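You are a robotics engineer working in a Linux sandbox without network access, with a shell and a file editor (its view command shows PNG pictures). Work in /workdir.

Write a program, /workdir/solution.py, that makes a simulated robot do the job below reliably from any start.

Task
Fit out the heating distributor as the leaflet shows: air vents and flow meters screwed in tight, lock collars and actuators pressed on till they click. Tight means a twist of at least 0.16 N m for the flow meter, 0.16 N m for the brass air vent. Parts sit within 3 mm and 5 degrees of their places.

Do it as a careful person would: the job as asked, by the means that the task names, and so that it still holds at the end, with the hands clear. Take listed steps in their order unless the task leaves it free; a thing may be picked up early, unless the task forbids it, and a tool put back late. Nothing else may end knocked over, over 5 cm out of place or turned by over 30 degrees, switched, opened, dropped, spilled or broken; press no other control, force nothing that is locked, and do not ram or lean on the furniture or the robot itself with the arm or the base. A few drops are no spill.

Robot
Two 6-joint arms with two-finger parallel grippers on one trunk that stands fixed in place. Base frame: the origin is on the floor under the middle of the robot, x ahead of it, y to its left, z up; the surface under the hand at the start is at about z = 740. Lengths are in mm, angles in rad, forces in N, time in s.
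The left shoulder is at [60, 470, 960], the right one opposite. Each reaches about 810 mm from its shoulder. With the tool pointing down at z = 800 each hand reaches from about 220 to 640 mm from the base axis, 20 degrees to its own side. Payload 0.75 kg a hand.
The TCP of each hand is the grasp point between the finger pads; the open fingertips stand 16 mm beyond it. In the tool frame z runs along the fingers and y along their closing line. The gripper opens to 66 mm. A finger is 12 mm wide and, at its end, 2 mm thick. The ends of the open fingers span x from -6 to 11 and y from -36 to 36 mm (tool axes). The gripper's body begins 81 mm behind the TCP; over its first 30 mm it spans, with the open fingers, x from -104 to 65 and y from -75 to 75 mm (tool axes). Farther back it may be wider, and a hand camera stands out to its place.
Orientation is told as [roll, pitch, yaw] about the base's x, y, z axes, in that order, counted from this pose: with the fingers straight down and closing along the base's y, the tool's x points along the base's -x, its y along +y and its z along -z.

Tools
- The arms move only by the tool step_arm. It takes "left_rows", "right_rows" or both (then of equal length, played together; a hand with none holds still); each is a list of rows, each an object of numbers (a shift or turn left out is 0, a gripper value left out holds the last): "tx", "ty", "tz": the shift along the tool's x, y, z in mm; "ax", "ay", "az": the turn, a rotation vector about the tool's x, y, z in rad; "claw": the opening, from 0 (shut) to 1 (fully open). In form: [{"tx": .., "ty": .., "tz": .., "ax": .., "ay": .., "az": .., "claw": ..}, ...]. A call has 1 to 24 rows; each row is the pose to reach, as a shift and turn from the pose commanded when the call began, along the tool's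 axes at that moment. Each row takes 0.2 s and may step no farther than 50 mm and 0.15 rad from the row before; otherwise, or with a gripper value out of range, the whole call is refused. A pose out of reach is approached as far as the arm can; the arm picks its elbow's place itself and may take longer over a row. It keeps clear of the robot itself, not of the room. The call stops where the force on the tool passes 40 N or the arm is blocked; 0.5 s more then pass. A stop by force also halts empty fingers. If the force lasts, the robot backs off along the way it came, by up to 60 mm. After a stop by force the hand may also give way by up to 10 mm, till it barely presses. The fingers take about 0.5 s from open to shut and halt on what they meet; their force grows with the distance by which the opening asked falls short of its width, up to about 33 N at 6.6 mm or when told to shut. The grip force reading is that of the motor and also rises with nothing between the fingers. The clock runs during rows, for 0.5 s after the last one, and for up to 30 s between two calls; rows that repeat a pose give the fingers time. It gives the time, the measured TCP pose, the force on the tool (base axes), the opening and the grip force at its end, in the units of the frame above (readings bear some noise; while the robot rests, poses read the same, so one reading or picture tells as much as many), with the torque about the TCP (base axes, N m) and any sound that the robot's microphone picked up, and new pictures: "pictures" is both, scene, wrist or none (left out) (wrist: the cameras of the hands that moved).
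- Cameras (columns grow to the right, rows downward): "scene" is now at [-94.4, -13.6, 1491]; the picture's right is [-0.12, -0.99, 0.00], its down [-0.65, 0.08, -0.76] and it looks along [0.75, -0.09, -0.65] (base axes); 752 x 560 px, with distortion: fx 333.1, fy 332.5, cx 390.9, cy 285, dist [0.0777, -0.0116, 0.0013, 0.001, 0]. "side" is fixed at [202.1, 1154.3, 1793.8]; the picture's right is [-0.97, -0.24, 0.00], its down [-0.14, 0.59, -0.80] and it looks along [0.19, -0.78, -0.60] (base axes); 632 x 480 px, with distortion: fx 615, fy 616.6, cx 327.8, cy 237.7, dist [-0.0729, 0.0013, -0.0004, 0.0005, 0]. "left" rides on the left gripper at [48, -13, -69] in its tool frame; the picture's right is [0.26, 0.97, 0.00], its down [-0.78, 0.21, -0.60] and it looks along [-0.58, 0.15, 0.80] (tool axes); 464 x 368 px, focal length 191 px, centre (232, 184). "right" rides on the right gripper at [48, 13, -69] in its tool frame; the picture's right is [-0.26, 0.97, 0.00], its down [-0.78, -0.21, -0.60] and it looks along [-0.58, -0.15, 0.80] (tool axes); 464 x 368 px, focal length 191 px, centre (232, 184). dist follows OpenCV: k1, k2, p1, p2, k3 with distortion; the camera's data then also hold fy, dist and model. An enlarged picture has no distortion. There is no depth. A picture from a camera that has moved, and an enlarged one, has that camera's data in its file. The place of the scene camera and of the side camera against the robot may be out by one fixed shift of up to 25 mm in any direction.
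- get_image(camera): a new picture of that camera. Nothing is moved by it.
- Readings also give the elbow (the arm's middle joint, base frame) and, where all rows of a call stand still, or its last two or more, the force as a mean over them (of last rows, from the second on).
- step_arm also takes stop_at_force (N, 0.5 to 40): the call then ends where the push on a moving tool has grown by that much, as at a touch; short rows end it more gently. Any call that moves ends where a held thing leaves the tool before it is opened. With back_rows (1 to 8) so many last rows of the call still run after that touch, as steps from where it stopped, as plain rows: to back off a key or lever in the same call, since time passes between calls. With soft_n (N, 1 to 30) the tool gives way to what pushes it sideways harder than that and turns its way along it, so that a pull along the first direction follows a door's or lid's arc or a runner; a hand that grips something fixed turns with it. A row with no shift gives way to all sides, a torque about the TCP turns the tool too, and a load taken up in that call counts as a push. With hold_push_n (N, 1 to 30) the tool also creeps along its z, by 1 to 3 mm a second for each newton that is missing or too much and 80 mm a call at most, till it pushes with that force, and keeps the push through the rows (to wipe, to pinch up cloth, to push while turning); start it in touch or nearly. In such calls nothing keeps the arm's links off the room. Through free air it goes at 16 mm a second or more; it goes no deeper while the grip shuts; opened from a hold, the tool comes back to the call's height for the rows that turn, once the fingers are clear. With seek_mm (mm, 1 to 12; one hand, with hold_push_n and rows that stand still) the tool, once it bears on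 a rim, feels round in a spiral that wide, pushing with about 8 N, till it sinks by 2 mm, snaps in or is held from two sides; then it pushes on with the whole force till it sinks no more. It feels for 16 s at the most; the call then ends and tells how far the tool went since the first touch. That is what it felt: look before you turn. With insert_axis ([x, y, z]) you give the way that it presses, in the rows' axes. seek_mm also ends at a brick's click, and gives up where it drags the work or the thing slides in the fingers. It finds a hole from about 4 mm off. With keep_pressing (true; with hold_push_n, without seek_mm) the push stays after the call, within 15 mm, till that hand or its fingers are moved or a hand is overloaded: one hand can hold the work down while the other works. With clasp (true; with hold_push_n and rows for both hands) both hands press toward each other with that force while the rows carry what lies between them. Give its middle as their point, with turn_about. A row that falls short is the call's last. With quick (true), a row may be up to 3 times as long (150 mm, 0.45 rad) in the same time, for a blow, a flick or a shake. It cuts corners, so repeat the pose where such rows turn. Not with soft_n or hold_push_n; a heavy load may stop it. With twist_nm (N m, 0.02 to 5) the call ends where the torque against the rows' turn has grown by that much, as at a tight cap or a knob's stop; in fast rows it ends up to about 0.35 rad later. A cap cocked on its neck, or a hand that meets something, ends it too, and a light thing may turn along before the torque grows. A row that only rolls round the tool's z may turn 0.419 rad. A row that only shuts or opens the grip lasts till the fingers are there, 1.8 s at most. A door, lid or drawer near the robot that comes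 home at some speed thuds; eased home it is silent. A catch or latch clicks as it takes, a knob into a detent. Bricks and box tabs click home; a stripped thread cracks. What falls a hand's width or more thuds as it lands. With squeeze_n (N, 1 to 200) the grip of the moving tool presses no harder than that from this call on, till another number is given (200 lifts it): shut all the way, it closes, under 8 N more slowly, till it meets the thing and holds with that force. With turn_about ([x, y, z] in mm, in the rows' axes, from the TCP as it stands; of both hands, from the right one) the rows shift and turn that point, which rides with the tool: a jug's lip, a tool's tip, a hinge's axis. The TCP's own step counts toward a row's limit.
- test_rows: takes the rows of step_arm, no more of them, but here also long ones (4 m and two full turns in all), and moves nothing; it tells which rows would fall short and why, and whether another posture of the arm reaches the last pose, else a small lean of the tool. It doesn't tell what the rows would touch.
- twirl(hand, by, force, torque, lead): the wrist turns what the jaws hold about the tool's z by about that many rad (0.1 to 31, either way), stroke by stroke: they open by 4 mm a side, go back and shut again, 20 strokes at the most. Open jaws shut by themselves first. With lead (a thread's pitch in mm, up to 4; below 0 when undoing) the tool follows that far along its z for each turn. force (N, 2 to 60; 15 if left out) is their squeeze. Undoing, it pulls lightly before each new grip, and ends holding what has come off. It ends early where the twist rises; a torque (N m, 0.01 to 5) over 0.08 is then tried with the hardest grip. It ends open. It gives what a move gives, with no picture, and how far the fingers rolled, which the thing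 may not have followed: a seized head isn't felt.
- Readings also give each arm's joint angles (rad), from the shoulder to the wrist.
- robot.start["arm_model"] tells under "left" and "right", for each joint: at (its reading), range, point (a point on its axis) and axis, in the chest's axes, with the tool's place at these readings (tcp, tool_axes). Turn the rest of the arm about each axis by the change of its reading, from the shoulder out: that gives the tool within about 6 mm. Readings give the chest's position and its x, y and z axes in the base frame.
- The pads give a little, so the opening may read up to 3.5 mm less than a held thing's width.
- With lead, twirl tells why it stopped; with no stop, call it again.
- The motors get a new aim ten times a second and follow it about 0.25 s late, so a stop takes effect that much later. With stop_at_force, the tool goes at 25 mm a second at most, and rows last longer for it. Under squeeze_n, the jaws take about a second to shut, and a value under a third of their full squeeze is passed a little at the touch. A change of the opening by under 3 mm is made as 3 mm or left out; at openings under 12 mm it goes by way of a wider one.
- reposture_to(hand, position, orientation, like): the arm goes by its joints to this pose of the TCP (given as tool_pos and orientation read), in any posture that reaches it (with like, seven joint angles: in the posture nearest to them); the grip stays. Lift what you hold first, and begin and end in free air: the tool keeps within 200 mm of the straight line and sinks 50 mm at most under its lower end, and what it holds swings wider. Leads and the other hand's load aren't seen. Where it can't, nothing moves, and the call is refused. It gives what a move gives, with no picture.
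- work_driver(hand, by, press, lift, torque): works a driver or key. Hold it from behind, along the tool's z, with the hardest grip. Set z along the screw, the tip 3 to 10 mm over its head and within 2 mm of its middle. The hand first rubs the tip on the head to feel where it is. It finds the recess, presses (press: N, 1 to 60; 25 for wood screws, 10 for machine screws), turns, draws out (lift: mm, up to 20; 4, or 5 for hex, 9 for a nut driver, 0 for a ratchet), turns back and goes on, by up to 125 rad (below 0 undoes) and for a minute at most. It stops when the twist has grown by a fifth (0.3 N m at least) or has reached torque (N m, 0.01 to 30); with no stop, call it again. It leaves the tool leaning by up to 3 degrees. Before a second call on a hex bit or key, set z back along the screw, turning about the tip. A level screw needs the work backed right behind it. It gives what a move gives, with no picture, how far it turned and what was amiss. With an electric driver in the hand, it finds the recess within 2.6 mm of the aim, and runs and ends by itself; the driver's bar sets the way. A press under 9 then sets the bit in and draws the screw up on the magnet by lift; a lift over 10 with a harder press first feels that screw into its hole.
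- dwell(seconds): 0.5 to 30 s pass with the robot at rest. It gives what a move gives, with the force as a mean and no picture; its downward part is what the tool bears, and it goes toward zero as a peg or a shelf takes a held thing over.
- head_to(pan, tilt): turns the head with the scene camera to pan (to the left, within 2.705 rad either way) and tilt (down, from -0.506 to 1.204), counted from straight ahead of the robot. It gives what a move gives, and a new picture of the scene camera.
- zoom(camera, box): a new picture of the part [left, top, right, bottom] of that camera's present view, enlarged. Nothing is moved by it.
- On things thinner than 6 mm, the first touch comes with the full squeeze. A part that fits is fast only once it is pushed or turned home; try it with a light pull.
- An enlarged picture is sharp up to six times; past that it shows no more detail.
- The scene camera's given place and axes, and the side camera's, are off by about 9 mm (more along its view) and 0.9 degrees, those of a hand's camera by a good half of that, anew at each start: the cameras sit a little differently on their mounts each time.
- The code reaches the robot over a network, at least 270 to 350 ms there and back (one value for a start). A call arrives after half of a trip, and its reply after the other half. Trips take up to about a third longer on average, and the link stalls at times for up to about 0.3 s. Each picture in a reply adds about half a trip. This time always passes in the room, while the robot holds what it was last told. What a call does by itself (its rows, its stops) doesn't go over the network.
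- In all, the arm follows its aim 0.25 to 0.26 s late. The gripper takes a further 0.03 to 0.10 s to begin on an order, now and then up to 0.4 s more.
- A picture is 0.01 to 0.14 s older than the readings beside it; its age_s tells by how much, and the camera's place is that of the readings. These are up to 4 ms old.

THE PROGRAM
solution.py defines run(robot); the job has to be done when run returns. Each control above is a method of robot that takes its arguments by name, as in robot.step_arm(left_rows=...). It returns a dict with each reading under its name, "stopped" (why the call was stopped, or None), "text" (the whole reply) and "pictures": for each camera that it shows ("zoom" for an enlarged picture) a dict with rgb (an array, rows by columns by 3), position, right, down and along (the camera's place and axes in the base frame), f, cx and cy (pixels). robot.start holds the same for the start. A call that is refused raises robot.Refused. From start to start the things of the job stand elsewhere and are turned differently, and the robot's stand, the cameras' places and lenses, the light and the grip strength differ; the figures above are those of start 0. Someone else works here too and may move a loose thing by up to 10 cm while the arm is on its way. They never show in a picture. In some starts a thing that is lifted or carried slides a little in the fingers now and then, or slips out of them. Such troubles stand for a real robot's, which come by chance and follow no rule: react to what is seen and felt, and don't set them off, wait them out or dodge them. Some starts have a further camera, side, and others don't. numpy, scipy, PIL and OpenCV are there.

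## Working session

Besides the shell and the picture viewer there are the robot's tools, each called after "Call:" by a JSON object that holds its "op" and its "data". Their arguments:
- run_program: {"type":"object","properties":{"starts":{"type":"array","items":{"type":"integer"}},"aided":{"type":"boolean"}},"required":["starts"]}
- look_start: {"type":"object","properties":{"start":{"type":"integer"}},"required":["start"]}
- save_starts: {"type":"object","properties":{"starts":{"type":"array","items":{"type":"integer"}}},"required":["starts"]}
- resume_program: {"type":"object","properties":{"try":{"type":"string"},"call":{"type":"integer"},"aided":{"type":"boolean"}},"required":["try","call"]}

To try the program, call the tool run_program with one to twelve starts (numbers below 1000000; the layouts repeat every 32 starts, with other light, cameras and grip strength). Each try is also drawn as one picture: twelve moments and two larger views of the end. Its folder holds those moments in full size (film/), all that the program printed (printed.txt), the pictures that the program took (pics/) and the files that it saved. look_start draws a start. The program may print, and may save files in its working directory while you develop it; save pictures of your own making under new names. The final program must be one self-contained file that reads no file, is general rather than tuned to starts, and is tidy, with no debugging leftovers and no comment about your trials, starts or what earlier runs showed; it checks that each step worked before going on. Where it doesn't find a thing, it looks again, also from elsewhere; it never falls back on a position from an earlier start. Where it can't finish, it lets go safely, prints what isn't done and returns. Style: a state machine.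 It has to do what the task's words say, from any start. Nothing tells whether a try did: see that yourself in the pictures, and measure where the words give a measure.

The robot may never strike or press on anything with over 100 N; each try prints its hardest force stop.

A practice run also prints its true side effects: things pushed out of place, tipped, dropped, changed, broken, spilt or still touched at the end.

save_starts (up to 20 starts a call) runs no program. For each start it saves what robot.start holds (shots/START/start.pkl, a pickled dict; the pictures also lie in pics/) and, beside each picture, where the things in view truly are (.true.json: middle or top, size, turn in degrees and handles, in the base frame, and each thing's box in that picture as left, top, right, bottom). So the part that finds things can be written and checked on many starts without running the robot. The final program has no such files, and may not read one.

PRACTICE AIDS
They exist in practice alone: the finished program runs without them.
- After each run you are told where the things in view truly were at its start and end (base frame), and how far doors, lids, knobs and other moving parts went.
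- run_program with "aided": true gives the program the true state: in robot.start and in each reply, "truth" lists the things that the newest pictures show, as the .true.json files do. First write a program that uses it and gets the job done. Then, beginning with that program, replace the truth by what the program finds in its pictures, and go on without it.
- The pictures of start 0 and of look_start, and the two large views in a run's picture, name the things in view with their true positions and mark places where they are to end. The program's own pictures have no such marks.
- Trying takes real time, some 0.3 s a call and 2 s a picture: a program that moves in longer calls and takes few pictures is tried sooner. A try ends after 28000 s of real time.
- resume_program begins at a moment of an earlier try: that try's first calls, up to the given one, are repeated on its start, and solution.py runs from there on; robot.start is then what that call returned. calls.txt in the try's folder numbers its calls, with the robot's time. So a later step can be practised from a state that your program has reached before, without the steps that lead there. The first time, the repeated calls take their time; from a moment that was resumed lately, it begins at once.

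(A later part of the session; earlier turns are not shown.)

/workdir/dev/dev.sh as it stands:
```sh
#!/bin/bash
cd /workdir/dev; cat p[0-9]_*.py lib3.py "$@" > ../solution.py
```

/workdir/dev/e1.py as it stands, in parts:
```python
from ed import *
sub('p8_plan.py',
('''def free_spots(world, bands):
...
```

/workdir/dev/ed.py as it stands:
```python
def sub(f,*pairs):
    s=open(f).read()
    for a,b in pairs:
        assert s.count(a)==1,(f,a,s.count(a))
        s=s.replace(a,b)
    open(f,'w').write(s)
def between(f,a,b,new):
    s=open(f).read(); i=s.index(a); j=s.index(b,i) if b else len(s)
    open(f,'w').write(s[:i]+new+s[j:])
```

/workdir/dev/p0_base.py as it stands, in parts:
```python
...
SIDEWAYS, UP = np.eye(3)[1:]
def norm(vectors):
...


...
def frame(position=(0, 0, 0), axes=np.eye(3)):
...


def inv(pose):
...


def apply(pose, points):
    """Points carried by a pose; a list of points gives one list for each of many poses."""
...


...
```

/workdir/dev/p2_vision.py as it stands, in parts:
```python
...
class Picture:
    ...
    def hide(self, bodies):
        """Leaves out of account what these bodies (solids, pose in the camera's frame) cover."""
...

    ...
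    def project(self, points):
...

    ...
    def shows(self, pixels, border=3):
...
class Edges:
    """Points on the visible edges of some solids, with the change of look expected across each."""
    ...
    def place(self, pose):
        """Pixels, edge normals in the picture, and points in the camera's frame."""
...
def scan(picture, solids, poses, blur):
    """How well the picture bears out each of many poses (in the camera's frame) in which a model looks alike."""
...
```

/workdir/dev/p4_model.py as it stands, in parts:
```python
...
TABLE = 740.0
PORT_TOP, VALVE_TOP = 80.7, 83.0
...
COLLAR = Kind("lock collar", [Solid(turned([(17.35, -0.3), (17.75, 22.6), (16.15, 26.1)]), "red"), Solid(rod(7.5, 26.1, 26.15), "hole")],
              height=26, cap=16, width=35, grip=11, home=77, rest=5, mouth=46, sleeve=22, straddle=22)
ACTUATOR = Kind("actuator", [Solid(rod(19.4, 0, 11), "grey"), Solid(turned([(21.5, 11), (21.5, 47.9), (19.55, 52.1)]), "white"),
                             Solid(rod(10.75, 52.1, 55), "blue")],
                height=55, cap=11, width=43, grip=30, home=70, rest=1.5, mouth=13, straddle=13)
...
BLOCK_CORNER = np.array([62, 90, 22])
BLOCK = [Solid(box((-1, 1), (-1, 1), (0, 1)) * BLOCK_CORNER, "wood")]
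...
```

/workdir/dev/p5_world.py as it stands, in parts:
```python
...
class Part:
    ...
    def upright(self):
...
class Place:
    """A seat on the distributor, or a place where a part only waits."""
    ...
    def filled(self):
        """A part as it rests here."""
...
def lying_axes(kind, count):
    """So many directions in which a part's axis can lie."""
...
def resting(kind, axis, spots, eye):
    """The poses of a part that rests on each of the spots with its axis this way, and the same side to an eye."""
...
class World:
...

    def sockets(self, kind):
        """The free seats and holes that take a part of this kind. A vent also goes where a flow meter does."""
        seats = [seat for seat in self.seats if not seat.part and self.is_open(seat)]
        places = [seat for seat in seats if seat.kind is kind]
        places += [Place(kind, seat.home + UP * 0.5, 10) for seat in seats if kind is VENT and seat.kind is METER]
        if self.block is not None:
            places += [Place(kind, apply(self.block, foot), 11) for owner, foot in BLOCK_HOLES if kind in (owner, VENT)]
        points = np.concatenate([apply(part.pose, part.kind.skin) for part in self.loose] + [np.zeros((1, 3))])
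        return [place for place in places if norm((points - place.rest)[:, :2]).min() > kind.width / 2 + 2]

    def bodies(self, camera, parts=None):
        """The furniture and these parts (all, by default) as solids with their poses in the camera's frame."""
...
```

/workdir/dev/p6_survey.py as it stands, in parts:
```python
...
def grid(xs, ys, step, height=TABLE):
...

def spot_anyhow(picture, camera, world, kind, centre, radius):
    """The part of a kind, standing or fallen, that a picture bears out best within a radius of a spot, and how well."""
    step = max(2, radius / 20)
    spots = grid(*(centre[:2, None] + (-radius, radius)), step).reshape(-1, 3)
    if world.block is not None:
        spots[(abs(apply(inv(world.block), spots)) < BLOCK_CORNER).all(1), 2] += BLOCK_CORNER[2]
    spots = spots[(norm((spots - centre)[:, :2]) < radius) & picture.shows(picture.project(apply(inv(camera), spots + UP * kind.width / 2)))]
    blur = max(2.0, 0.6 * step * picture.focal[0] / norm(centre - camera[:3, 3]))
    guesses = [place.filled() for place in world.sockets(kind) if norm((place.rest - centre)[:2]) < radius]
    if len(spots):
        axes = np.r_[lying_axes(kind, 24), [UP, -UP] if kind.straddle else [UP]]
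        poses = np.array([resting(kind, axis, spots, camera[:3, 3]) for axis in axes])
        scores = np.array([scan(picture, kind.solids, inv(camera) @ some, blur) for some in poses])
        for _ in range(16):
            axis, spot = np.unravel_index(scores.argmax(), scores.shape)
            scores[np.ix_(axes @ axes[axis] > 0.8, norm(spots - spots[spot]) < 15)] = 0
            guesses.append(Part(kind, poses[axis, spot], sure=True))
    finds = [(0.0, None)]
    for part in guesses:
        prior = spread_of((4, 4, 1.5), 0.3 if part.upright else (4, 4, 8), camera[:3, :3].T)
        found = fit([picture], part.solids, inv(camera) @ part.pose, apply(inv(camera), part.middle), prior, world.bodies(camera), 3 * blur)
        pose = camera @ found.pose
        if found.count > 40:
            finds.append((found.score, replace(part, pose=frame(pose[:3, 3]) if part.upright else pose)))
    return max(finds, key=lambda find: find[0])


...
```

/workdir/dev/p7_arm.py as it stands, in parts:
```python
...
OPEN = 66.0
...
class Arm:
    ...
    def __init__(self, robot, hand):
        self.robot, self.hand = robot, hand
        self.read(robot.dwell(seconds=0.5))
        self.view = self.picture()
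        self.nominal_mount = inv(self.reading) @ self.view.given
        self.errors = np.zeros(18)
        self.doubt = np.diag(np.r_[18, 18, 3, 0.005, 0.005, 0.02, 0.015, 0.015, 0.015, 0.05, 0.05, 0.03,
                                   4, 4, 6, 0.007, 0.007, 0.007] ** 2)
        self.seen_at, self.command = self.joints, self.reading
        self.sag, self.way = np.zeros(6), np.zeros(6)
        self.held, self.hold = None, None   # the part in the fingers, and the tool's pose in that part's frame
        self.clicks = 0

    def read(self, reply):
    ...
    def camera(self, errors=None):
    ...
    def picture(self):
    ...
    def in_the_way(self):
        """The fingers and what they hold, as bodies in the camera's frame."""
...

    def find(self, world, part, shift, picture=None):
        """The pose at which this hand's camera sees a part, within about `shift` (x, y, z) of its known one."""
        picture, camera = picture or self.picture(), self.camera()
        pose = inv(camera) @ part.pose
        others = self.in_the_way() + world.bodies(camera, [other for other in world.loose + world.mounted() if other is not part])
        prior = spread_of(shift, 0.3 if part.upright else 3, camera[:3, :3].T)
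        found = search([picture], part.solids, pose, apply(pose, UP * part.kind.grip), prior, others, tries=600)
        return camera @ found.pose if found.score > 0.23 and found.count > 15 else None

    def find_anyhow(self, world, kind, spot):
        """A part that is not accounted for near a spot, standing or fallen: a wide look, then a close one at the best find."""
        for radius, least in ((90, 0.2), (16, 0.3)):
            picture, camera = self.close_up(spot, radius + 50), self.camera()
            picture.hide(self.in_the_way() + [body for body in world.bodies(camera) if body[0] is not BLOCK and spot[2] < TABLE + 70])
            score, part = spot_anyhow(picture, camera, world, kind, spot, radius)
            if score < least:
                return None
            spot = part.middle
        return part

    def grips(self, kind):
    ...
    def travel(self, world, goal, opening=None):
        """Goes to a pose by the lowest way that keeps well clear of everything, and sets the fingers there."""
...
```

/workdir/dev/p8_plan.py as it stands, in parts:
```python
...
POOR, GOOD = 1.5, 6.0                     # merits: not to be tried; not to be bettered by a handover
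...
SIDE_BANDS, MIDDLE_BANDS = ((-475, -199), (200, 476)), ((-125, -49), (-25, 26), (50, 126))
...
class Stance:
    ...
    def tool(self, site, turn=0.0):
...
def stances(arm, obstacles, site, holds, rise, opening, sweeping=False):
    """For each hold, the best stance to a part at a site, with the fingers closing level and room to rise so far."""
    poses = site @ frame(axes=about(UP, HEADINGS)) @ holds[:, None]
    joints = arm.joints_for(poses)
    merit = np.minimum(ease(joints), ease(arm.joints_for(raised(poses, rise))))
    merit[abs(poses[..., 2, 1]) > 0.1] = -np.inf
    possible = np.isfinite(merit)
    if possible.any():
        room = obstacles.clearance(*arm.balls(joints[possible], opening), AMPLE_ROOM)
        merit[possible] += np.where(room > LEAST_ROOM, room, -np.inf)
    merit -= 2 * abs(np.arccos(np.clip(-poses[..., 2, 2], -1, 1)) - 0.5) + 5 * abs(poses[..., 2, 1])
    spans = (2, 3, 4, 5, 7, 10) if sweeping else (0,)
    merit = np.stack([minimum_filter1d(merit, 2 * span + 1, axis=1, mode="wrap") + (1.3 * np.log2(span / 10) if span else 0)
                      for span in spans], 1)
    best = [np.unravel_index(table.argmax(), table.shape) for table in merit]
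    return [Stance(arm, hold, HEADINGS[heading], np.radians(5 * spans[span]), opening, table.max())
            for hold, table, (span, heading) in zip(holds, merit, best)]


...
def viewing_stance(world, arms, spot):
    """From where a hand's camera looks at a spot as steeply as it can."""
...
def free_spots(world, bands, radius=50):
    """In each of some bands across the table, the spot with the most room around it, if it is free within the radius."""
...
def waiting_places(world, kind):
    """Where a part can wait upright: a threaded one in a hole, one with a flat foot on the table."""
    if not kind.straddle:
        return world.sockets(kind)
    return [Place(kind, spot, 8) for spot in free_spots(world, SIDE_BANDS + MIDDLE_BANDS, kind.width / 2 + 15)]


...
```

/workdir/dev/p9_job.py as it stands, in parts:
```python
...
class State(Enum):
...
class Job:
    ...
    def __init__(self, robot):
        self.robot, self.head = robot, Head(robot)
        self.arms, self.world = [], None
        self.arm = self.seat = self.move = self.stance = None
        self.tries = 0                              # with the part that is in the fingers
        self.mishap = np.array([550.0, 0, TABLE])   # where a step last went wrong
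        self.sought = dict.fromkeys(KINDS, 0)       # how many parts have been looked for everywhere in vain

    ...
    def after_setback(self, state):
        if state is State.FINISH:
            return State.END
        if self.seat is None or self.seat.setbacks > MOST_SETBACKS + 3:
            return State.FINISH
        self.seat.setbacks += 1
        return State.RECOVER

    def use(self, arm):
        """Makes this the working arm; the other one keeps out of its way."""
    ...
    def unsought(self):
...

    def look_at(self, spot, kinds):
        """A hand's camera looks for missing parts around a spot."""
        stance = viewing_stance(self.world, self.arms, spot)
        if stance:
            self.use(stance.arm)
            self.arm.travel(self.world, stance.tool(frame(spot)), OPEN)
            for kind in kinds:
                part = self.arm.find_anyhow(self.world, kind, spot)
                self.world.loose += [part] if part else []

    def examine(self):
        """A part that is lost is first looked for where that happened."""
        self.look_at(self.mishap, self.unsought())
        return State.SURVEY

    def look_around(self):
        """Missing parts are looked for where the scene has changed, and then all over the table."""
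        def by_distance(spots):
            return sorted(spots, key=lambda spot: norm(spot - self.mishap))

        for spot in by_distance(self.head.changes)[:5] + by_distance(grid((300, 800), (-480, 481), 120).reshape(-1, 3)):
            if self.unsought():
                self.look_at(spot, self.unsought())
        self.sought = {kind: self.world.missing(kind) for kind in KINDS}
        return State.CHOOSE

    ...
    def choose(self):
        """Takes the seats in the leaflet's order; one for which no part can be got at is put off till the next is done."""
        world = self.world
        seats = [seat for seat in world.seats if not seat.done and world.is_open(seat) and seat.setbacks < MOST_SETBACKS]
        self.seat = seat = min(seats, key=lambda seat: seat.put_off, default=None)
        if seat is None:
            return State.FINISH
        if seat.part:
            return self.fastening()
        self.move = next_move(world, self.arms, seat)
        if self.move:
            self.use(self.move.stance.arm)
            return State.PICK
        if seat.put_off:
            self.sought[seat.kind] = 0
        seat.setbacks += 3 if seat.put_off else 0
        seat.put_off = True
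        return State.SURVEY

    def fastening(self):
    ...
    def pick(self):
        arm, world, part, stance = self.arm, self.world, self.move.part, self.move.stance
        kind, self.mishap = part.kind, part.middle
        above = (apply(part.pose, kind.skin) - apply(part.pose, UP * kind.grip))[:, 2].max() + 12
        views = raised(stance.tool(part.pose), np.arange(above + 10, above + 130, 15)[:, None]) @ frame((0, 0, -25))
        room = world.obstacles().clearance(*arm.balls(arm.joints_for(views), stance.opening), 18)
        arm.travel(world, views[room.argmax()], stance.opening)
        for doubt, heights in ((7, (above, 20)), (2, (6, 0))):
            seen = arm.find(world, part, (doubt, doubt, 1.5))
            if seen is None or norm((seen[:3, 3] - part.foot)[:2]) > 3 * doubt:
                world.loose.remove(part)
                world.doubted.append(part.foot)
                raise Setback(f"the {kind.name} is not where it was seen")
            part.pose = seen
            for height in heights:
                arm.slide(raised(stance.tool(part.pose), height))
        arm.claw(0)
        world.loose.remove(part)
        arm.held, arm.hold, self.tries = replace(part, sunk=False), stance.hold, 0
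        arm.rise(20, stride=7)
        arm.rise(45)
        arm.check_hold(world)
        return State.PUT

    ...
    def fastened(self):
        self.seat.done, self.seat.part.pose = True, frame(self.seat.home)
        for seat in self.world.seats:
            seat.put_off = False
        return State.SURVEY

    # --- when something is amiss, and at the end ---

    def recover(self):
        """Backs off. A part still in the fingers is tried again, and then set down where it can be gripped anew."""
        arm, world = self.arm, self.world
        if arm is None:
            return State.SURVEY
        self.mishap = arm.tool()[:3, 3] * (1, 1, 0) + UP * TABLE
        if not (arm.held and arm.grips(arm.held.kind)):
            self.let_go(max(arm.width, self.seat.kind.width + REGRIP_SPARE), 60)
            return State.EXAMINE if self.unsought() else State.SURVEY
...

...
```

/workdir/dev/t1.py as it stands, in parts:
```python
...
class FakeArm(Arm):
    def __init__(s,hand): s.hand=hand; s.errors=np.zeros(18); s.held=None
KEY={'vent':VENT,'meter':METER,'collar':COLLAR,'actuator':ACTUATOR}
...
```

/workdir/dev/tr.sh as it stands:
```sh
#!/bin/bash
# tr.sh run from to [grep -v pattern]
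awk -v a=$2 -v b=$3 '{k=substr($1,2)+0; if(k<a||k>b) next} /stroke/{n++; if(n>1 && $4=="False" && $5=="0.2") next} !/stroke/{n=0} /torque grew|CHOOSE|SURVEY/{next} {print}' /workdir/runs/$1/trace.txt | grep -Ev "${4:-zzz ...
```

```bash
cd /workdir/dev && cat > e2.py <<'E'
from ed import *
sub('p5_world.py',
('''        """The free seats and holes that take a part of this kind. A vent also goes where a flow meter does."""
''','''        """The free seats and holes that take a part of this kind. A vent also goes where a flow meter does, a collar on a valve."""
'''),
('''        if self.block is not None:
            places += [Place(kind, apply(self.block, foot), 11)''','''        places += [Place(kind, seat.home + UP * (VALVE_TOP - ACTUATOR.home), 8) for seat in seats if kind is COLLAR and seat.kind is ACTUATOR]
        if self.block is not None:
            places += [Place(kind, apply(self.block, foot), 11)'''),
('''    def sockets(self, kind):''','''    def adopt(self, seat):
        """A loose part of the right kind that already stands on a seat stays there."""
        for part in self.loose:
            if part.kind is seat.kind and part.upright and norm(part.foot - seat.rest) < 8:
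                seat.part = part
        self.loose = [part for part in self.loose if part is not seat.part]

    def sockets(self, kind):'''))
sub('p8_plan.py',
('''    """Where a part can wait upright: a threaded one in a hole, one with a flat foot on the table."""
    if not kind.straddle:
        return world.sockets(kind)
    return [Place(kind, spot, 8) for spot in free_spots(world, SIDE_BANDS + MIDDLE_BANDS, kind.width / 2 + 15)]
''','''    """Where a part can wait upright. One that is pressed on has a flat foot, and must not wait where it would catch."""
    if not kind.straddle:
        return world.sockets(kind)
    return ([place for place in world.sockets(kind) if place.home is None]
            + [Place(kind, spot, 8) for spot in free_spots(world, SIDE_BANDS + MIDDLE_BANDS, kind.width / 2 + 15)])
'''),
('''    spans = (2, 3, 4, 5, 7, 10)''','''    for failed in arm.failures:
        alike = ((poses * failed)[..., :3, :3].sum((-1, -2)) > 2.9) & (norm((poses - failed)[..., :3, 3]) < 80) & (merit > POOR)
        merit[alike] -= 0.3 * (merit[alike] - POOR)
    spans = (2, 3, 4, 5, 7, 10)'''))
between('p6_survey.py','def spot_anyhow','    finds = [(0.0, None)]','''def likely_parts(picture, camera, world, kind, centre, radius, blur):
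    """The likeliest ways in which a part stands or lies on the table or the block, within a radius of a spot."""
    spots = grid(*(centre[:2, None] + (-radius, radius)), max(2, radius / 20)).reshape(-1, 3)
    if world.block is not None:
        spots[(abs(apply(inv(world.block), spots)) < BLOCK_CORNER).all(1), 2] += BLOCK_CORNER[2]
    spots = spots[(norm((spots - centre)[:, :2]) < radius) & picture.shows(picture.project(apply(inv(camera), spots + UP * kind.width / 2)))]
    if not len(spots):
        return []
    axes, parts = np.r_[lying_axes(kind, 24), [UP, -UP] if kind.straddle else [UP]], []
    poses = np.array([resting(kind, axis, spots, camera[:3, 3]) for axis in axes])
    scores = np.array([scan(picture, kind.solids, inv(camera) @ some, blur) for some in poses])
    for _ in range(16):
        axis, spot = np.unravel_index(scores.argmax(), scores.shape)
        scores[np.ix_(axes @ axes[axis] > 0.8, norm(spots - spots[spot]) < 15)] = 0
        parts.append(Part(kind, poses[axis, spot], sure=True))
    return parts


def spot_anyhow(picture, camera, world, kind, centre, radius):
    """The part of a kind, standing or fallen, that a picture bears out best within a radius of a spot, and how well."""
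    blur = max(2.0, 0.6 * max(2, radius / 20) * picture.focal[0] / norm(centre - camera[:3, 3]))
    guesses = [place.filled() for place in world.sockets(kind) if norm(place.rest - centre) < radius + kind.height / 2]
    if centre[2] < TABLE + 70:
        picture.hide([body for body in world.bodies(camera) if body[0] is not BLOCK])
        guesses += likely_parts(picture, camera, world, kind, centre, radius, blur)
''')
sub('p7_arm.py',
('''            picture.hide(self.in_the_way() + [body for body in world.bodies(camera) if body[0] is not BLOCK and spot[2] < TABLE + 70])
''','''            picture.hide(self.in_the_way())
'''),
('''        self.clicks = 0
''','''        self.clicks, self.failures = 0, []  # how many it has heard; the tool's poses at which steps have gone wrong
'''),
('''    def find(self, world, part, shift, picture=None):
        """The pose at which this hand's camera sees a part, within about `shift` (x, y, z) of its known one."""
''','''    def find(self, world, part, shift, picture=None, if_hidden=None):
        """The pose at which this hand's camera sees a part, within about `shift` (x, y, z) of its known one, or None."""
'''),
('''        return camera @ found.pose if found.score > 0.23 and found.count > 15 else None
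''','''        if found.score > 0.23 and found.count > 15:
            return camera @ found.pose
        return if_hidden if len(Edges(picture, part.solids, pose, others).points) < 25 else None
'''))
sub('p9_job.py',
('''        self.tries = 0                              # with the part that is in the fingers
''','''        self.tries = self.snags = 0                 # with the part that is in the fingers; in backing off
'''),
('''        self.seat.setbacks += 1
        return State.RECOVER
''','''        self.seat.setbacks += 1
        self.snags = self.snags + 1 if state is State.RECOVER else 0
        return State.RECOVER
'''),
('''    def look_at(self, spot, kinds):
        """A hand's camera looks for missing parts around a spot."""
        stance = viewing_stance(self.world, self.arms, spot)
        if stance:
            self.use(stance.arm)
            self.arm.travel(self.world, stance.tool(frame(spot)), OPEN)
            for kind in kinds:
''','''    def look_at(self, spot):
        """A hand's camera looks for missing parts around a spot."""
        stance = self.unsought() and viewing_stance(self.world, self.arms, spot)
        if stance:
            self.use(stance.arm)
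            self.arm.travel(self.world, stance.tool(frame(spot)), OPEN)
            for kind in self.unsought():
'''),
('''        """A part that is lost is first looked for where that happened."""
        self.look_at(self.mishap, self.unsought())
''','''        """A part that is lost is first looked for where that happened: on the distributor, and below."""
        for spot in [seat.rest for seat in self.world.seats if norm((seat.rest - self.mishap)[:2]) < 30][:1] + [self.mishap]:
            self.look_at(spot)
'''),
('''        """Missing parts are looked for where the scene has changed, and then all over the table."""''',
'''        """Missing parts are looked for where the scene has changed, on the distributor, and then all over the table."""'''),
('''        for spot in by_distance(self.head.changes)[:5] + by_distance(grid((300, 800), (-480, 481), 120).reshape(-1, 3)):
            if self.unsought():
                self.look_at(spot, self.unsought())
''','''        for spot in (*by_distance(self.head.changes)[:5], *apply(self.world.distributor, [(0, y, PORT_TOP) for y in (-70, 30)]),
                     *by_distance(grid((300, 800), (-480, 481), 120).reshape(-1, 3))):
            self.look_at(spot)
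'''),
('''        if seat.part:
            return self.fastening()
        self.move = next''','''        for other in seats:
            if other is seat or other.kind.straddle:
                world.adopt(other)
        if seat.part:
            return self.fastening()
        self.move = next'''),
('''            seen = arm.find(world, part, (doubt, doubt, 1.5))
''','''            seen = arm.find(world, part, (doubt, doubt, 1.5), if_hidden=None if heights[0] == above else part.pose)
'''),
('''            seat.put_off = False
        return State.SURVEY
''','''            seat.put_off = False
        for arm in self.arms:
            arm.failures.clear()
        return State.SURVEY
'''),
('''        if not (arm.held and arm.grips(arm.held.kind)):
''','''        arm.failures.append(arm.tool())
        if self.snags > 1 or not (arm.held and arm.grips(arm.held.kind)):
'''),
('''        """Backs off. A part still in the fingers is tried again, and then set down where it can be gripped anew."""''',
'''        """Backs off. A part in the fingers is left if it is stuck; else it is tried again, and then set down for a new grip."""'''))
sub('t1.py',('s.held=None','s.held=None; s.failures=[]'))
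E
python3 e2.py; export OMP_NUM_THREADS=1 OPENBLAS_NUM_THREADS=1; python3 t3.py 2v > o1.txt & python3 t3.py 11v > o2.txt; wait; grep -h "lock\|v \[2" o1.txt o2.txt
```

```text
  lock  [646. 374.] l t0.5 h10±0 m8.8 -> [500.  10.] l t0.5 h-45±0 m9.0 | [500.  10.] r t0.6 h45±0 m8.8 -> [600. -45.] r t0.6 h40±0 m8.8 | F r t0.6 h40±0 m8.8
  lock  [723. 195.] l t0.9 h-50±0 m7.8 -> [600.  10.] l t0.9 h-10±0 m7.9 | F l t0.7 h-25±0 m8.5
  lock  [577. 321.] l t0.6 h-55±0 m8.3 -> [600.  65.] l t0.6 h-20±0 m8.7 | F l t0.5 h-30±0 m8.9
2v [245. -34.] v:8,7,F9 v:7,8,F8 m:7,3,F2 m:6,F6 m:7,F7 c:9,9,F9 c:8,F8 c:8,F9 a:9,F9 a:8,F9 a:3,F9 73s
  lock  [693. 252.] l t0.5 h-20±0 m9.0 -> [500.  10.] l t0.5 h-45±0 m9.0 | [500.  10.] r t0.6 h45±0 m8.8 -> [600. -45.] r t0.6 h40±0 m8.8 | F r t0.6 h40±0 m8.8
  lock  [726. 388.] l t0.9 h-55±0 m7.7 -> [600.  10.] l t0.9 h-10±0 m7.9 | F l t0.7 h-25±0 m8.5
  lock  [678. 325.] l t0.6 h-35±0 m8.5 -> [600.  65.] l t0.6 h-20±0 m8.7 | F l t0.5 h-30±0 m8.9
11v [274. 101.] v:8,7,F9 v:8,7,F8 m:7,3,F3 m:5,F5 m:7,F7 c:9,9,F9 c:8,F8 c:9,F9 a:9,F9 a:8,F9 a:8,F9 67s
```

```bash
cd /workdir/dev && ./dev.sh && export OMP_NUM_THREADS=1 OPENBLAS_NUM_THREADS=1; nohup python3 t3.py 0m 1m 3m 4m 5m 6m 7m 8m 9m 10m 12m 13m 14m 15m 16m 17m 18m 19m 0 1 3 4 5 6 7 8 9 10 12 13 14 15 16 17 18 19 > o3.txt 2>&1 &
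```

```text
(no output)
```

Call:
{"op": "run_program", "data": {"starts": [2,11,4], "aided": true}}

```text
start 2: the program ran to its end; ended at 3099 s after 1574 calls; force stops 4, the hardest at 40 N; side effects: none; picture: runs/022_start2/film.png
truly, at the start (base frame, mm): brass air vent middle [493.0, -302.0, 787.0], turned 82.0 degrees; brass air vent middle [502.0, -232.0, 787.0], turned 82.0 degrees; flow meter middle [557.0, -336.0, 788.0], turned 82.0 degrees; flow meter middle [565.0, -276.0, 788.0], turned 82.0 degrees; flow meter middle [573.0, -217.0, 788.0], turned 82.0 degrees; red lock collar middle [723.0, 195.0, 753.0], turned 70.0 degrees; red lock collar middle [577.0, 321.0, 753.0], turned 113.0 degrees; red lock collar middle [646.0, 374.0, 753.0], turned 94.0 degrees; white valve actuator middle [558.0, 164.0, 767.0], turned 117.0 degrees; white valve actuator middle [549.0, 255.0, 767.0], turned 102.0 degrees; white valve actuator middle [477.0, 314.0, 767.0], turned 81.0 degrees
truly, at the end (base frame, mm): brass air vent middle [600.0, 132.0, 847.0], turned -78.0 degrees; brass air vent middle [500.0, 132.0, 847.0], turned 127.0 degrees; flow meter middle [600.0, -45.0, 848.0], turned 171.0 degrees; flow meter middle [600.0, 10.0, 848.0], turned 174.0 degrees; flow meter middle [600.0, 65.0, 848.0], turned 178.0 degrees; red lock collar middle [600.0, 10.0, 830.0], turned 109.0 degrees; red lock collar middle [600.0, 65.0, 830.0], turned 125.0 degrees; red lock collar middle [600.0, -45.0, 830.0], turned 49.0 degrees; white valve actuator middle [458.0, 355.0, 762.0], turned -109.0 degrees; white valve actuator middle [500.0, -45.0, 838.0], turned 111.0 degrees; white valve actuator middle [500.0, 10.0, 838.0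], turned 102.0 degrees
PICK: the left arm was stopped: stopped in row 1 (left hand): the force on 
PICK: the left arm was stopped: stopped in row 1 (left hand): the force on 
PICK: the left hand has met something
PICK: the left hand has met something
PICK: the left hand has met something
PICK: the left hand has met something
PICK: the left hand has met something
PUT: the actuator does not go in
PUT: the left arm was stopped: stopped in row 13 (left hand): the force on 
Not done: actuator

start 11: the program ran to its end; ended at 3099 s after 1585 calls; force stops 1, the hardest at 40 N; side effects: none; picture: runs/022_start11/film.png
truly, at the start (base frame, mm): brass air vent middle [531.0, -291.0, 787.0], turned 95.0 degrees; brass air vent middle [525.0, -221.0, 787.0], turned 95.0 degrees; flow meter middle [600.0, -310.0, 788.0], turned 95.0 degrees; flow meter middle [595.0, -251.0, 788.0], turned 95.0 degrees; flow meter middle [591.0, -191.0, 788.0], turned 95.0 degrees; red lock collar middle [693.0, 252.0, 753.0], turned 93.0 degrees; red lock collar middle [678.0, 325.0, 753.0], turned 124.0 degrees; red lock collar middle [726.0, 388.0, 753.0], turned 58.0 degrees; white valve actuator middle [406.0, 214.0, 767.0], turned 68.0 degrees; white valve actuator middle [552.0, 255.0, 767.0], turned 92.0 degrees; white valve actuator middle [452.0, 330.0, 767.0], turned 114.0 degrees
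truly, at the end (base frame, mm): brass air vent middle [500.0, 132.0, 847.0], turned 37.0 degrees; brass air vent middle [600.0, 132.0, 847.0], turned 63.0 degrees; flow meter middle [600.0, 65.0, 848.0], turned 120.0 degrees; flow meter middle [600.0, -45.0, 848.0], turned 85.0 degrees; flow meter middle [600.0, 10.0, 848.0], turned 39.0 degrees; red lock collar middle [600.0, -45.0, 830.0], turned 56.0 degrees; red lock collar middle [600.0, 65.0, 830.0], turned 92.0 degrees; red lock collar middle [600.0, 10.0, 830.0], turned 103.0 degrees; white valve actuator middle [500.0, 10.0, 838.0], turned 18.0 degrees; white valve actuator middle [500.0, -45.0, 838.0], turned 98.0 degrees; white valve actuator middle [500.0, 65.0, 838.0], turned 99.0 degrees
PICK: the air vent is not to be made out between the fingers
All parts are fitted.

start 4: the program ran to its end; ended at 3993 s after 1813 calls; force stops 0; side effects: none; picture: runs/022_start4/film.png
truly, at the start (base frame, mm): brass air vent middle [487.0, 316.0, 787.0], turned -114.0 degrees; brass air vent middle [459.0, 252.0, 787.0], turned -114.0 degrees; flow meter middle [435.0, 367.0, 788.0], turned -114.0 degrees; flow meter middle [411.0, 312.0, 788.0], turned -114.0 degrees; flow meter middle [387.0, 257.0, 788.0], turned -114.0 degrees; red lock collar middle [456.0, -196.0, 753.0], turned -83.0 degrees; red lock collar middle [363.0, -232.0, 753.0], turned -124.0 degrees; red lock collar middle [413.0, -296.0, 753.0], turned -98.0 degrees; white valve actuator middle [643.0, -287.0, 767.0], turned -59.0 degrees; white valve actuator middle [554.0, -347.0, 767.0], turned -92.0 degrees; white valve actuator middle [703.0, -358.0, 767.0], turned -97.0 degrees; drilled wooden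 block middle [442.0, 298.0, 751.0], turned -114.0 degrees
truly, at the end (base frame, mm): brass air vent middle [600.0, -132.0, 847.0], turned -169.0 degrees; brass air vent middle [539.0, -52.0, 776.0], turned -99.0 degrees; flow meter middle [500.0, 45.0, 848.0], turned -155.0 degrees; flow meter middle [500.0, -10.0, 848.0], turned -149.0 degrees; flow meter middle [500.0, -65.0, 848.0], turned -170.0 degrees; red lock collar middle [500.0, 45.0, 830.0], turned -93.0 degrees; red lock collar middle [500.0, -10.0, 830.0], turned -160.0 degrees; red lock collar middle [500.0, -65.0, 830.0], turned -121.0 degrees; white valve actuator middle [600.0, -10.0, 838.0], turned 6.0 degrees; white valve actuator middle [600.0, -65.0, 838.0], turned -61.0 degrees; white valve actuator middle [600.0, 45.0, 839.0], turned -1.0 degrees; drilled wooden block middle [441.0, 298.0, 751.0], turned -113.0 degrees
PUT: the right arm was stopped: stopped in row 9 (right hand): the held thi
PICK: the lock collar is not where it was seen
LOOK_AROUND: the left hand has met something
LOOK_AROUND: the left hand has met something
LOOK_AROUND: the left hand has met something
Not done: air vent
```

```bash
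cd /workdir/dev && cat o3.txt; grep -n "SETBACK\|>> .*force\|>> .*held" ../runs/022_start*/trace.txt | cut -c9-150; ./tr.sh 022_start2 1425 1580 'bearings|settled'
```

```text
0m [267. -81.] v:7,9,F9 v:7,8,F8 m:2,F1 m:6,F6 m:7,F7 c:9,9,F9 c:8,F8 c:NO a:9,F9 a:9,F9 a:9,F9 104s
1m [231. 104.] v:8,7,F9 v:8,7,F8 m:4,3,F3 m:8,NO m:7,F7 c:8,F9 c:8,F8 c:9,F9 a:9,F9 a:9,F9 a:8,F9 55s
3m [241.  -3.] v:8,7,F9 v:7,8,F8 m:2,F1 m:6,F6 m:7,F7 c:9,9,F9 c:7,F8 c:8,F9 a:9,F9 a:9,F9 a:8,F9 57s
4m [238.  54.] v:8,7,F9 v:8,7,F8 m:7,3,F3 m:3,F1 m:7,F7 c:9,9,F9 c:8,F8 c:8,F9 a:9,F9 a:8,F9 a:8,F9 45s
5m [239.  98.] v:8,7,F9 v:8,7,F8 m:6,3,F3 m:5,F4 m:7,F7 c:9,9,F9 c:8,F8 c:8,F9 a:9,F9 a:8,F9 a:NO 64s
6m [216. -94.] v:8,7,F9 v:7,8,F8 m:2,F1 m:6,F6 m:7,F7 c:9,9,F9 c:7,F8 c:8,F9 a:9,F9 a:9,F9 a:9,F9 48s
7m [224.  78.] v:8,7,F9 v:8,7,F8 m:7,3,F3 m:5,F5 m:7,F7 c:9,9,F9 c:7,F8 c:8,F9 a:9,F9 a:9,F9 a:8,F9 48s
8m [238. -74.] v:8,7,F9 v:7,8,F8 m:2,F1 m:6,F6 m:7,F7 c:9,9,F9 c:7,F8 c:NO a:8,F9 a:9,F9 a:8,F9 80s
9m [271. -82.] v:8,7,F9 v:8,7,F8 m:2,F1 m:6,F6 m:7,F7 c:9,9,F9 c:7,F8 c:8,F9 a:8,F9 a:9,F9 a:9,F9 65s
10m [252. -78.] v:8,7,F9 v:7,8,F8 m:2,F1 m:6,F6 m:7,F7 c:9,9,F9 c:7,F8 c:8,F9 a:8,F9 a:8,F9 a:5,F9 87s
12m [226. -39.] v:8,7,F9 v:7,8,F8 m:7,2,F1 m:6,F6 m:7,F7 c:9,9,F9 c:7,F8 c:0,9,F9 a:9,F9 a:9,F9 a:9,F9 66s
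13m [259.  54.] v:8,7,F9 v:7,8,F8 m:7,3,F3 m:6,F6 m:7,F7 c:9,9,F9 c:8,F8 c:7,F9 a:9,F9 a:8,F9 a:8,F9 54s
14m [282. -86.] v:7,9,F9 v:7,8,F8 m:2,F1 m:6,F6 m:7,F7 c:9,9,F9 c:6,F8 c:0,9,F9 a:8,F9 a:9,F9 a:8,F9 71s
15m [ 247. -110.] v:8,7,F9 v:7,8,F8 m:2,F1 m:6,F6 m:7,F7 c:9,9,F9 c:8,F8 c:8,F9 a:9,F9 a:9,F9 a:8,F9 63s
16m [ 232. -124.] v:8,7,F9 v:8,7,F8 m:2,F1 m:6,F6 m:7,F7 c:9,9,F9 c:7,F8 c:3,F9 a:9,F9 a:9,F9 a:8,F9 82s
17m [304. -93.] v:8,7,F9 v:7,8,F8 m:2,F1 m:6,F6 m:7,F7 c:9,9,F9 c:6,F8 c:8,F9 a:8,F9 a:9,F9 a:8,F9 61s
18m [226.   1.] v:8,7,F9 v:7,8,F8 m:7,3,F3 m:5,F5 m:7,F7 c:9,9,F9 c:8,F8 c:NO a:9,F9 a:9,F9 a:9,F9 75s
19m [253. -72.] v:8,7,F9 v:7,8,F8 m:2,F1 m:6,F6 m:7,F7 c:9,9,F9 c:8,8,F8 c:3,F9 a:9,F9 a:9,F9 a:8,F9 133s
0 [267. -81.] v:9,8,F8 v:9,9,F9 m:7,F7 m:8,F8 m:9,F8 c:8,F9 c:8,F9 c:7,F9 a:9,9,F9 a:8,F9 a:6,F9 105s
1 [231. 104.] v:9,8,F8 v:9,9,F9 m:7,F7 m:8,F8 m:9,F8 c:8,F9 c:8,F9 c:8,F9 a:9,9,F9 a:8,F9 a:6,F9 96s
3 [241.  -3.] v:9,8,F8 v:9,9,F9 m:7,F7 m:8,F8 m:8,F8 c:8,F9 c:8,F9 c:8,F9 a:9,9,F9 a:8,F9 a:6,F9 78s
4 [238.  54.] v:9,8,F8 v:9,9,F9 m:7,F7 m:8,F8 m:8,F8 c:8,F9 c:8,F9 c:8,F9 a:9,9,F9 a:8,F9 a:6,F9 68s
5 [239.  98.] v:9,8,F8 v:9,9,F9 m:7,F7 m:8,F8 m:8,F8 c:8,F9 c:8,F9 c:8,F9 a:8,F9 a:8,F9 a:6,F9 40s
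6 [216. -94.] v:9,8,F8 v:9,9,F9 m:7,F7 m:8,F8 m:8,F8 c:8,F9 c:9,F9 c:8,F9 a:9,9,F9 a:8,F9 a:6,F9 66s
7 [224.  78.] v:9,8,F8 v:9,9,F9 m:7,F7 m:8,F8 m:8,F8 c:8,F9 c:8,F9 c:8,F9 a:9,9,F9 a:8,F9 a:6,F9 77s
8 [238. -74.] v:9,8,F8 v:9,9,F9 m:7,F7 m:8,F8 m:9,F8 c:8,F9 c:9,F9 c:8,F9 a:9,9,F9 a:8,F9 a:6,F9 63s
9 [271. -82.] v:9,8,F8 v:9,9,F9 m:7,F7 m:8,F8 m:9,F8 c:8,F9 c:8,F9 c:8,F9 a:9,9,F9 a:8,F9 a:6,F9 67s
022_start11/trace.txt:95:[269]   SETBACK the air vent is not to be made out between the fingers
022_start11/trace.txt:337:[1063]    >> stopped in row 8 (right hand): the force on the tool passed its limit at 40 N (the readings are from af
022_start2/trace.txt:293:[844]    >> stopped in row 5 (right hand): the force on the tool passed its limit at 40 N (the readings are from afte
022_start2/trace.txt:552:[1423]    >> stopped in row 1 (left hand): the force on the tool passed its limit at 40 N (the readings are from afte
022_start2/trace.txt:553:[1423]   SETBACK the left arm was stopped: stopped in row 1 (left hand): the force on the tool passed its limit at 40
022_start2/trace.txt:562:[1437]    >> stopped in row 1 (left hand): the force on the tool passed its limit at 40 N (the readings are from afte
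022_start2/trace.txt:563:[1437]   SETBACK the left arm was stopped: stopped in row 1 (left hand): the force on the tool passed its limit at 40
022_start2/trace.txt:571:[1450]   SETBACK the left hand has met something
022_start2/trace.txt:579:[1463]   SETBACK the left hand has met something
022_start2/trace.txt:587:[1476]   SETBACK the left hand has met something
022_start2/trace.txt:595:[1489]   SETBACK the left hand has met something
022_start2/trace.txt:603:[1502]   SETBACK the left hand has met something
022_start2/trace.txt:626:[1536]   SETBACK the actuator does not go in
022_start2/trace.txt:635:[1548]    >> stopped in row 13 (left hand): the force on the tool passed its limit at 40 N (the readings are from aft
022_start2/trace.txt:636:[1548]   SETBACK the left arm was stopped: stopped in row 13 (left hand): the force on the tool passed its limit at 4
022_start4/trace.txt:39:[86]    >> stopped in row 9 (right hand): the held thing left the tool; the commanded pose is now the measured one 
022_start4/trace.txt:40:[86]   SETBACK the right arm was stopped: stopped in row 9 (right hand): the held thing left the tool; the commanded p
022_start4/trace.txt:362:[937]   SETBACK the lock collar is not where it was seen
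022_start4/trace.txt:580:[1307]   SETBACK the left hand has met something
022_start4/trace.txt:591:[1345]   SETBACK the left hand has met something
022_start4/trace.txt:603:[1383]   SETBACK the left hand has met something
[1430] loose act[532 143] block True
[1430] move actuator [531.6 142.8 739.4] l t1.00 h-80±0 m2.1 -> [472.1 43.7 811.5] 2.2
[1430] PICK t=2713 cpu=257
[1433] find 0.60 n99 [-0.1 1. -0.1] TRUE d[-0.9 -0.4 0.6] tilt 0
[1436] find 0.58 n146 [ 0.2 -1.1 0.5] TRUE d[-0.8 -1.5 0.8] tilt 0
[1437] >> stopped in row 1 (left hand): the force on the tool passed its limit at 40 N (the readings are from after the 
[1437] SETBACK the left arm was stopped: stopped in row 1 (left hand): the force on the tool passed its limit at 40 N (the readings are from after the
[1437] RECOVER t=2744 cpu=258
[1444] loose act[532 143] block True
[1444] move actuator [531.6 142.7 739.7] l t1.10 h-80±0 m2.1 -> [472.1 43.7 811.5] 2.0
[1444] PICK t=2756 cpu=274
[1447] find 0.66 n86 [-0. 0.7 0.2] TRUE d[-1. -0.3 0.3] tilt 0
[1450] SETBACK the left hand has met something
[1450] RECOVER t=2785 cpu=275
[1457] loose act[532 143] block True
[1457] move actuator [531.6 143.5 740. ] l t1.00 h-85±0 m1.9 -> [472.1 43.7 811.5] 2.0
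[1457] PICK t=2796 cpu=295
[1460] find 0.60 n103 [ 0.1 -0.3 -0.1] TRUE d[-0.9 -1.1 0. ] tilt 0
[1463] SETBACK the left hand has met something
[1463] RECOVER t=2829 cpu=295
[1470] loose act[532 143] block True
[1470] move actuator [531.7 143.1 739.9] l t0.90 h-85±0 m1.5 -> [472.1 43.7 811.5] 1.9
[1470] PICK t=2840 cpu=313
[1473] find 0.58 n119 [ 0.2 -0.8 -0.5] TRUE d[-1. -0.8 0.1] tilt 0
[1476] SETBACK the left hand has met something
[1476] RECOVER t=2871 cpu=314
[1483] loose act[532 142] block True
[1483] move actuator [531.8 142.4 739.4] l t1.10 h-80±0 m1.7 -> [472.1 43.7 811.5] 1.7
[1483] PICK t=2882 cpu=331
[1486] find 0.65 n88 [-0.3 0.8 -0.4] TRUE d[-1.2 0. 0.6] tilt 0
[1489] SETBACK the left hand has met something
[1489] RECOVER t=2912 cpu=331
[1496] loose act[531 143] block True
[1496] move actuator [531.5 143.2 739. ] l t0.90 h-85±0 m1.5 -> [472.1 43.7 811.5] 1.9
[1496] PICK t=2923 cpu=347
[1499] find 0.56 n121 [ 0.7 -0.7 1. ] TRUE d[-0.8 -0.8 1. ] tilt 0
[1502] SETBACK the left hand has met something
[1502] RECOVER t=2952 cpu=347
[1509] loose act[532 143] block True
[1509] move actuator [532.2 142.5 740. ] l t1.20 h-85±0 m1.6 -> [472.1 43.7 811.5] 1.7
[1509] PICK t=2963 cpu=363
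[1513] find 0.63 n84 [-0.1 0.7 -0.1] TRUE d[-1.5 -0.1 -0. ] tilt 0
[1516] find 0.48 n114 [-0.8 -0.5 0.6] TRUE d[-1.4 -0.8 0.1] tilt 0
[1519] closed 41.7 F[-1.1 1.2 4.1] Tz 0.05
[1523] hold 0.48 w 41.7 tip [ 4. -0.1 27. ] tilt [ 0.5 -0.4] TRUE d[-1.8 -0.8 0.8] tilt 1
[1523] PUT t=3001 cpu=364
[1527] hold 0.56 w 41.7 tip [ 3.7 0. 26.8] tilt [-0.4 0.5] TRUE d[0. 0.2 0. ] tilt 0
[1530] hold 0.52 w 41.7 tip [ 3.7 -0. 26.8] tilt [-0.1 0.4] TRUE d[-0. 0.5 1.1] tilt 0
[1533] circle [ 2.3 -0.5 10.6] F[-5. 3.4 -1.1] Tz -0.16
[1534] circle [ 1.9 0.3 10.2] F[-13.5 8.1 12.9] Tz 0.45
[1534] lower False [ 1.9 0.3 10.2] to 0.0 F[-13.5 8.1 12.9] Tz 0.45
[1536] hold 0.53 w 41.7 tip [ 3.8 0. 26.9] tilt [-0.2 -0.4] TRUE d[-0.3 0.3 1.6] tilt 1
[1536] SETBACK the actuator does not go in
[1536] RECOVER t=3025 cpu=367
[1538] PUT t=3030 cpu=367
[1542] hold 0.56 w 41.7 tip [ 3.8 0. 26.9] tilt [-0. -0.1] TRUE d[-0.1 0.2 0.3] tilt 0
[1545] hold 0.51 w 41.7 tip [ 3.8 0. 26.9] tilt [-0.1 -0.2] TRUE d[0. 0.1 0.8] tilt 0
[1548] >> stopped in row 13 (left hand): the force on the tool passed its limit at 40 N (the readings are from after the 
[1548] SETBACK the left arm was stopped: stopped in row 13 (left hand): the force on the tool passed its limit at 40 N (the readings are from after th
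[1548] RECOVER t=3046 cpu=369
[1550] LAY_DOWN t=3049 cpu=369
[1556] EXAMINE t=3064 cpu=369
[1559] anyhow actuator [400. 338.] 90 0.33 at [435. 332. 762.] tilt 85 az -17 TRUE d[-3.5 1.8 0.4] tilt 90
[1560] anyhow actuator [435. 332.] 16 0.23 at [434. 328. 762.] tilt 91 az 72 TRUE d[-1.9 6.1 0.3] tilt 90
[1564] loose block True
[1564] LOOK_AROUND t=3075 cpu=373
[1567] anyhow actuator [405. 339.] 90 0.35 at [435. 332. 762.] tilt 86 az -18 TRUE d[-3. 2.1 0.4] tilt 90
[1568] anyhow actuator [435. 332.] 16 0.24 at [432. 328. 761.] tilt 92 az 72 TRUE d[0.1 6.2 0.7] tilt 90
[1571] anyhow actuator [459. 336.] 90 0.42 at [434. 332. 761.] tilt 87 az -18 TRUE d[-1.8 1.5 0.9] tilt 90
[1572] anyhow actuator [434. 332.] 16 0.33 at [433. 332. 760.] tilt 87 az -17 TRUE d[-1.5 1.4 1.6] tilt 90
[1572] FINISH t=3090 cpu=377
```

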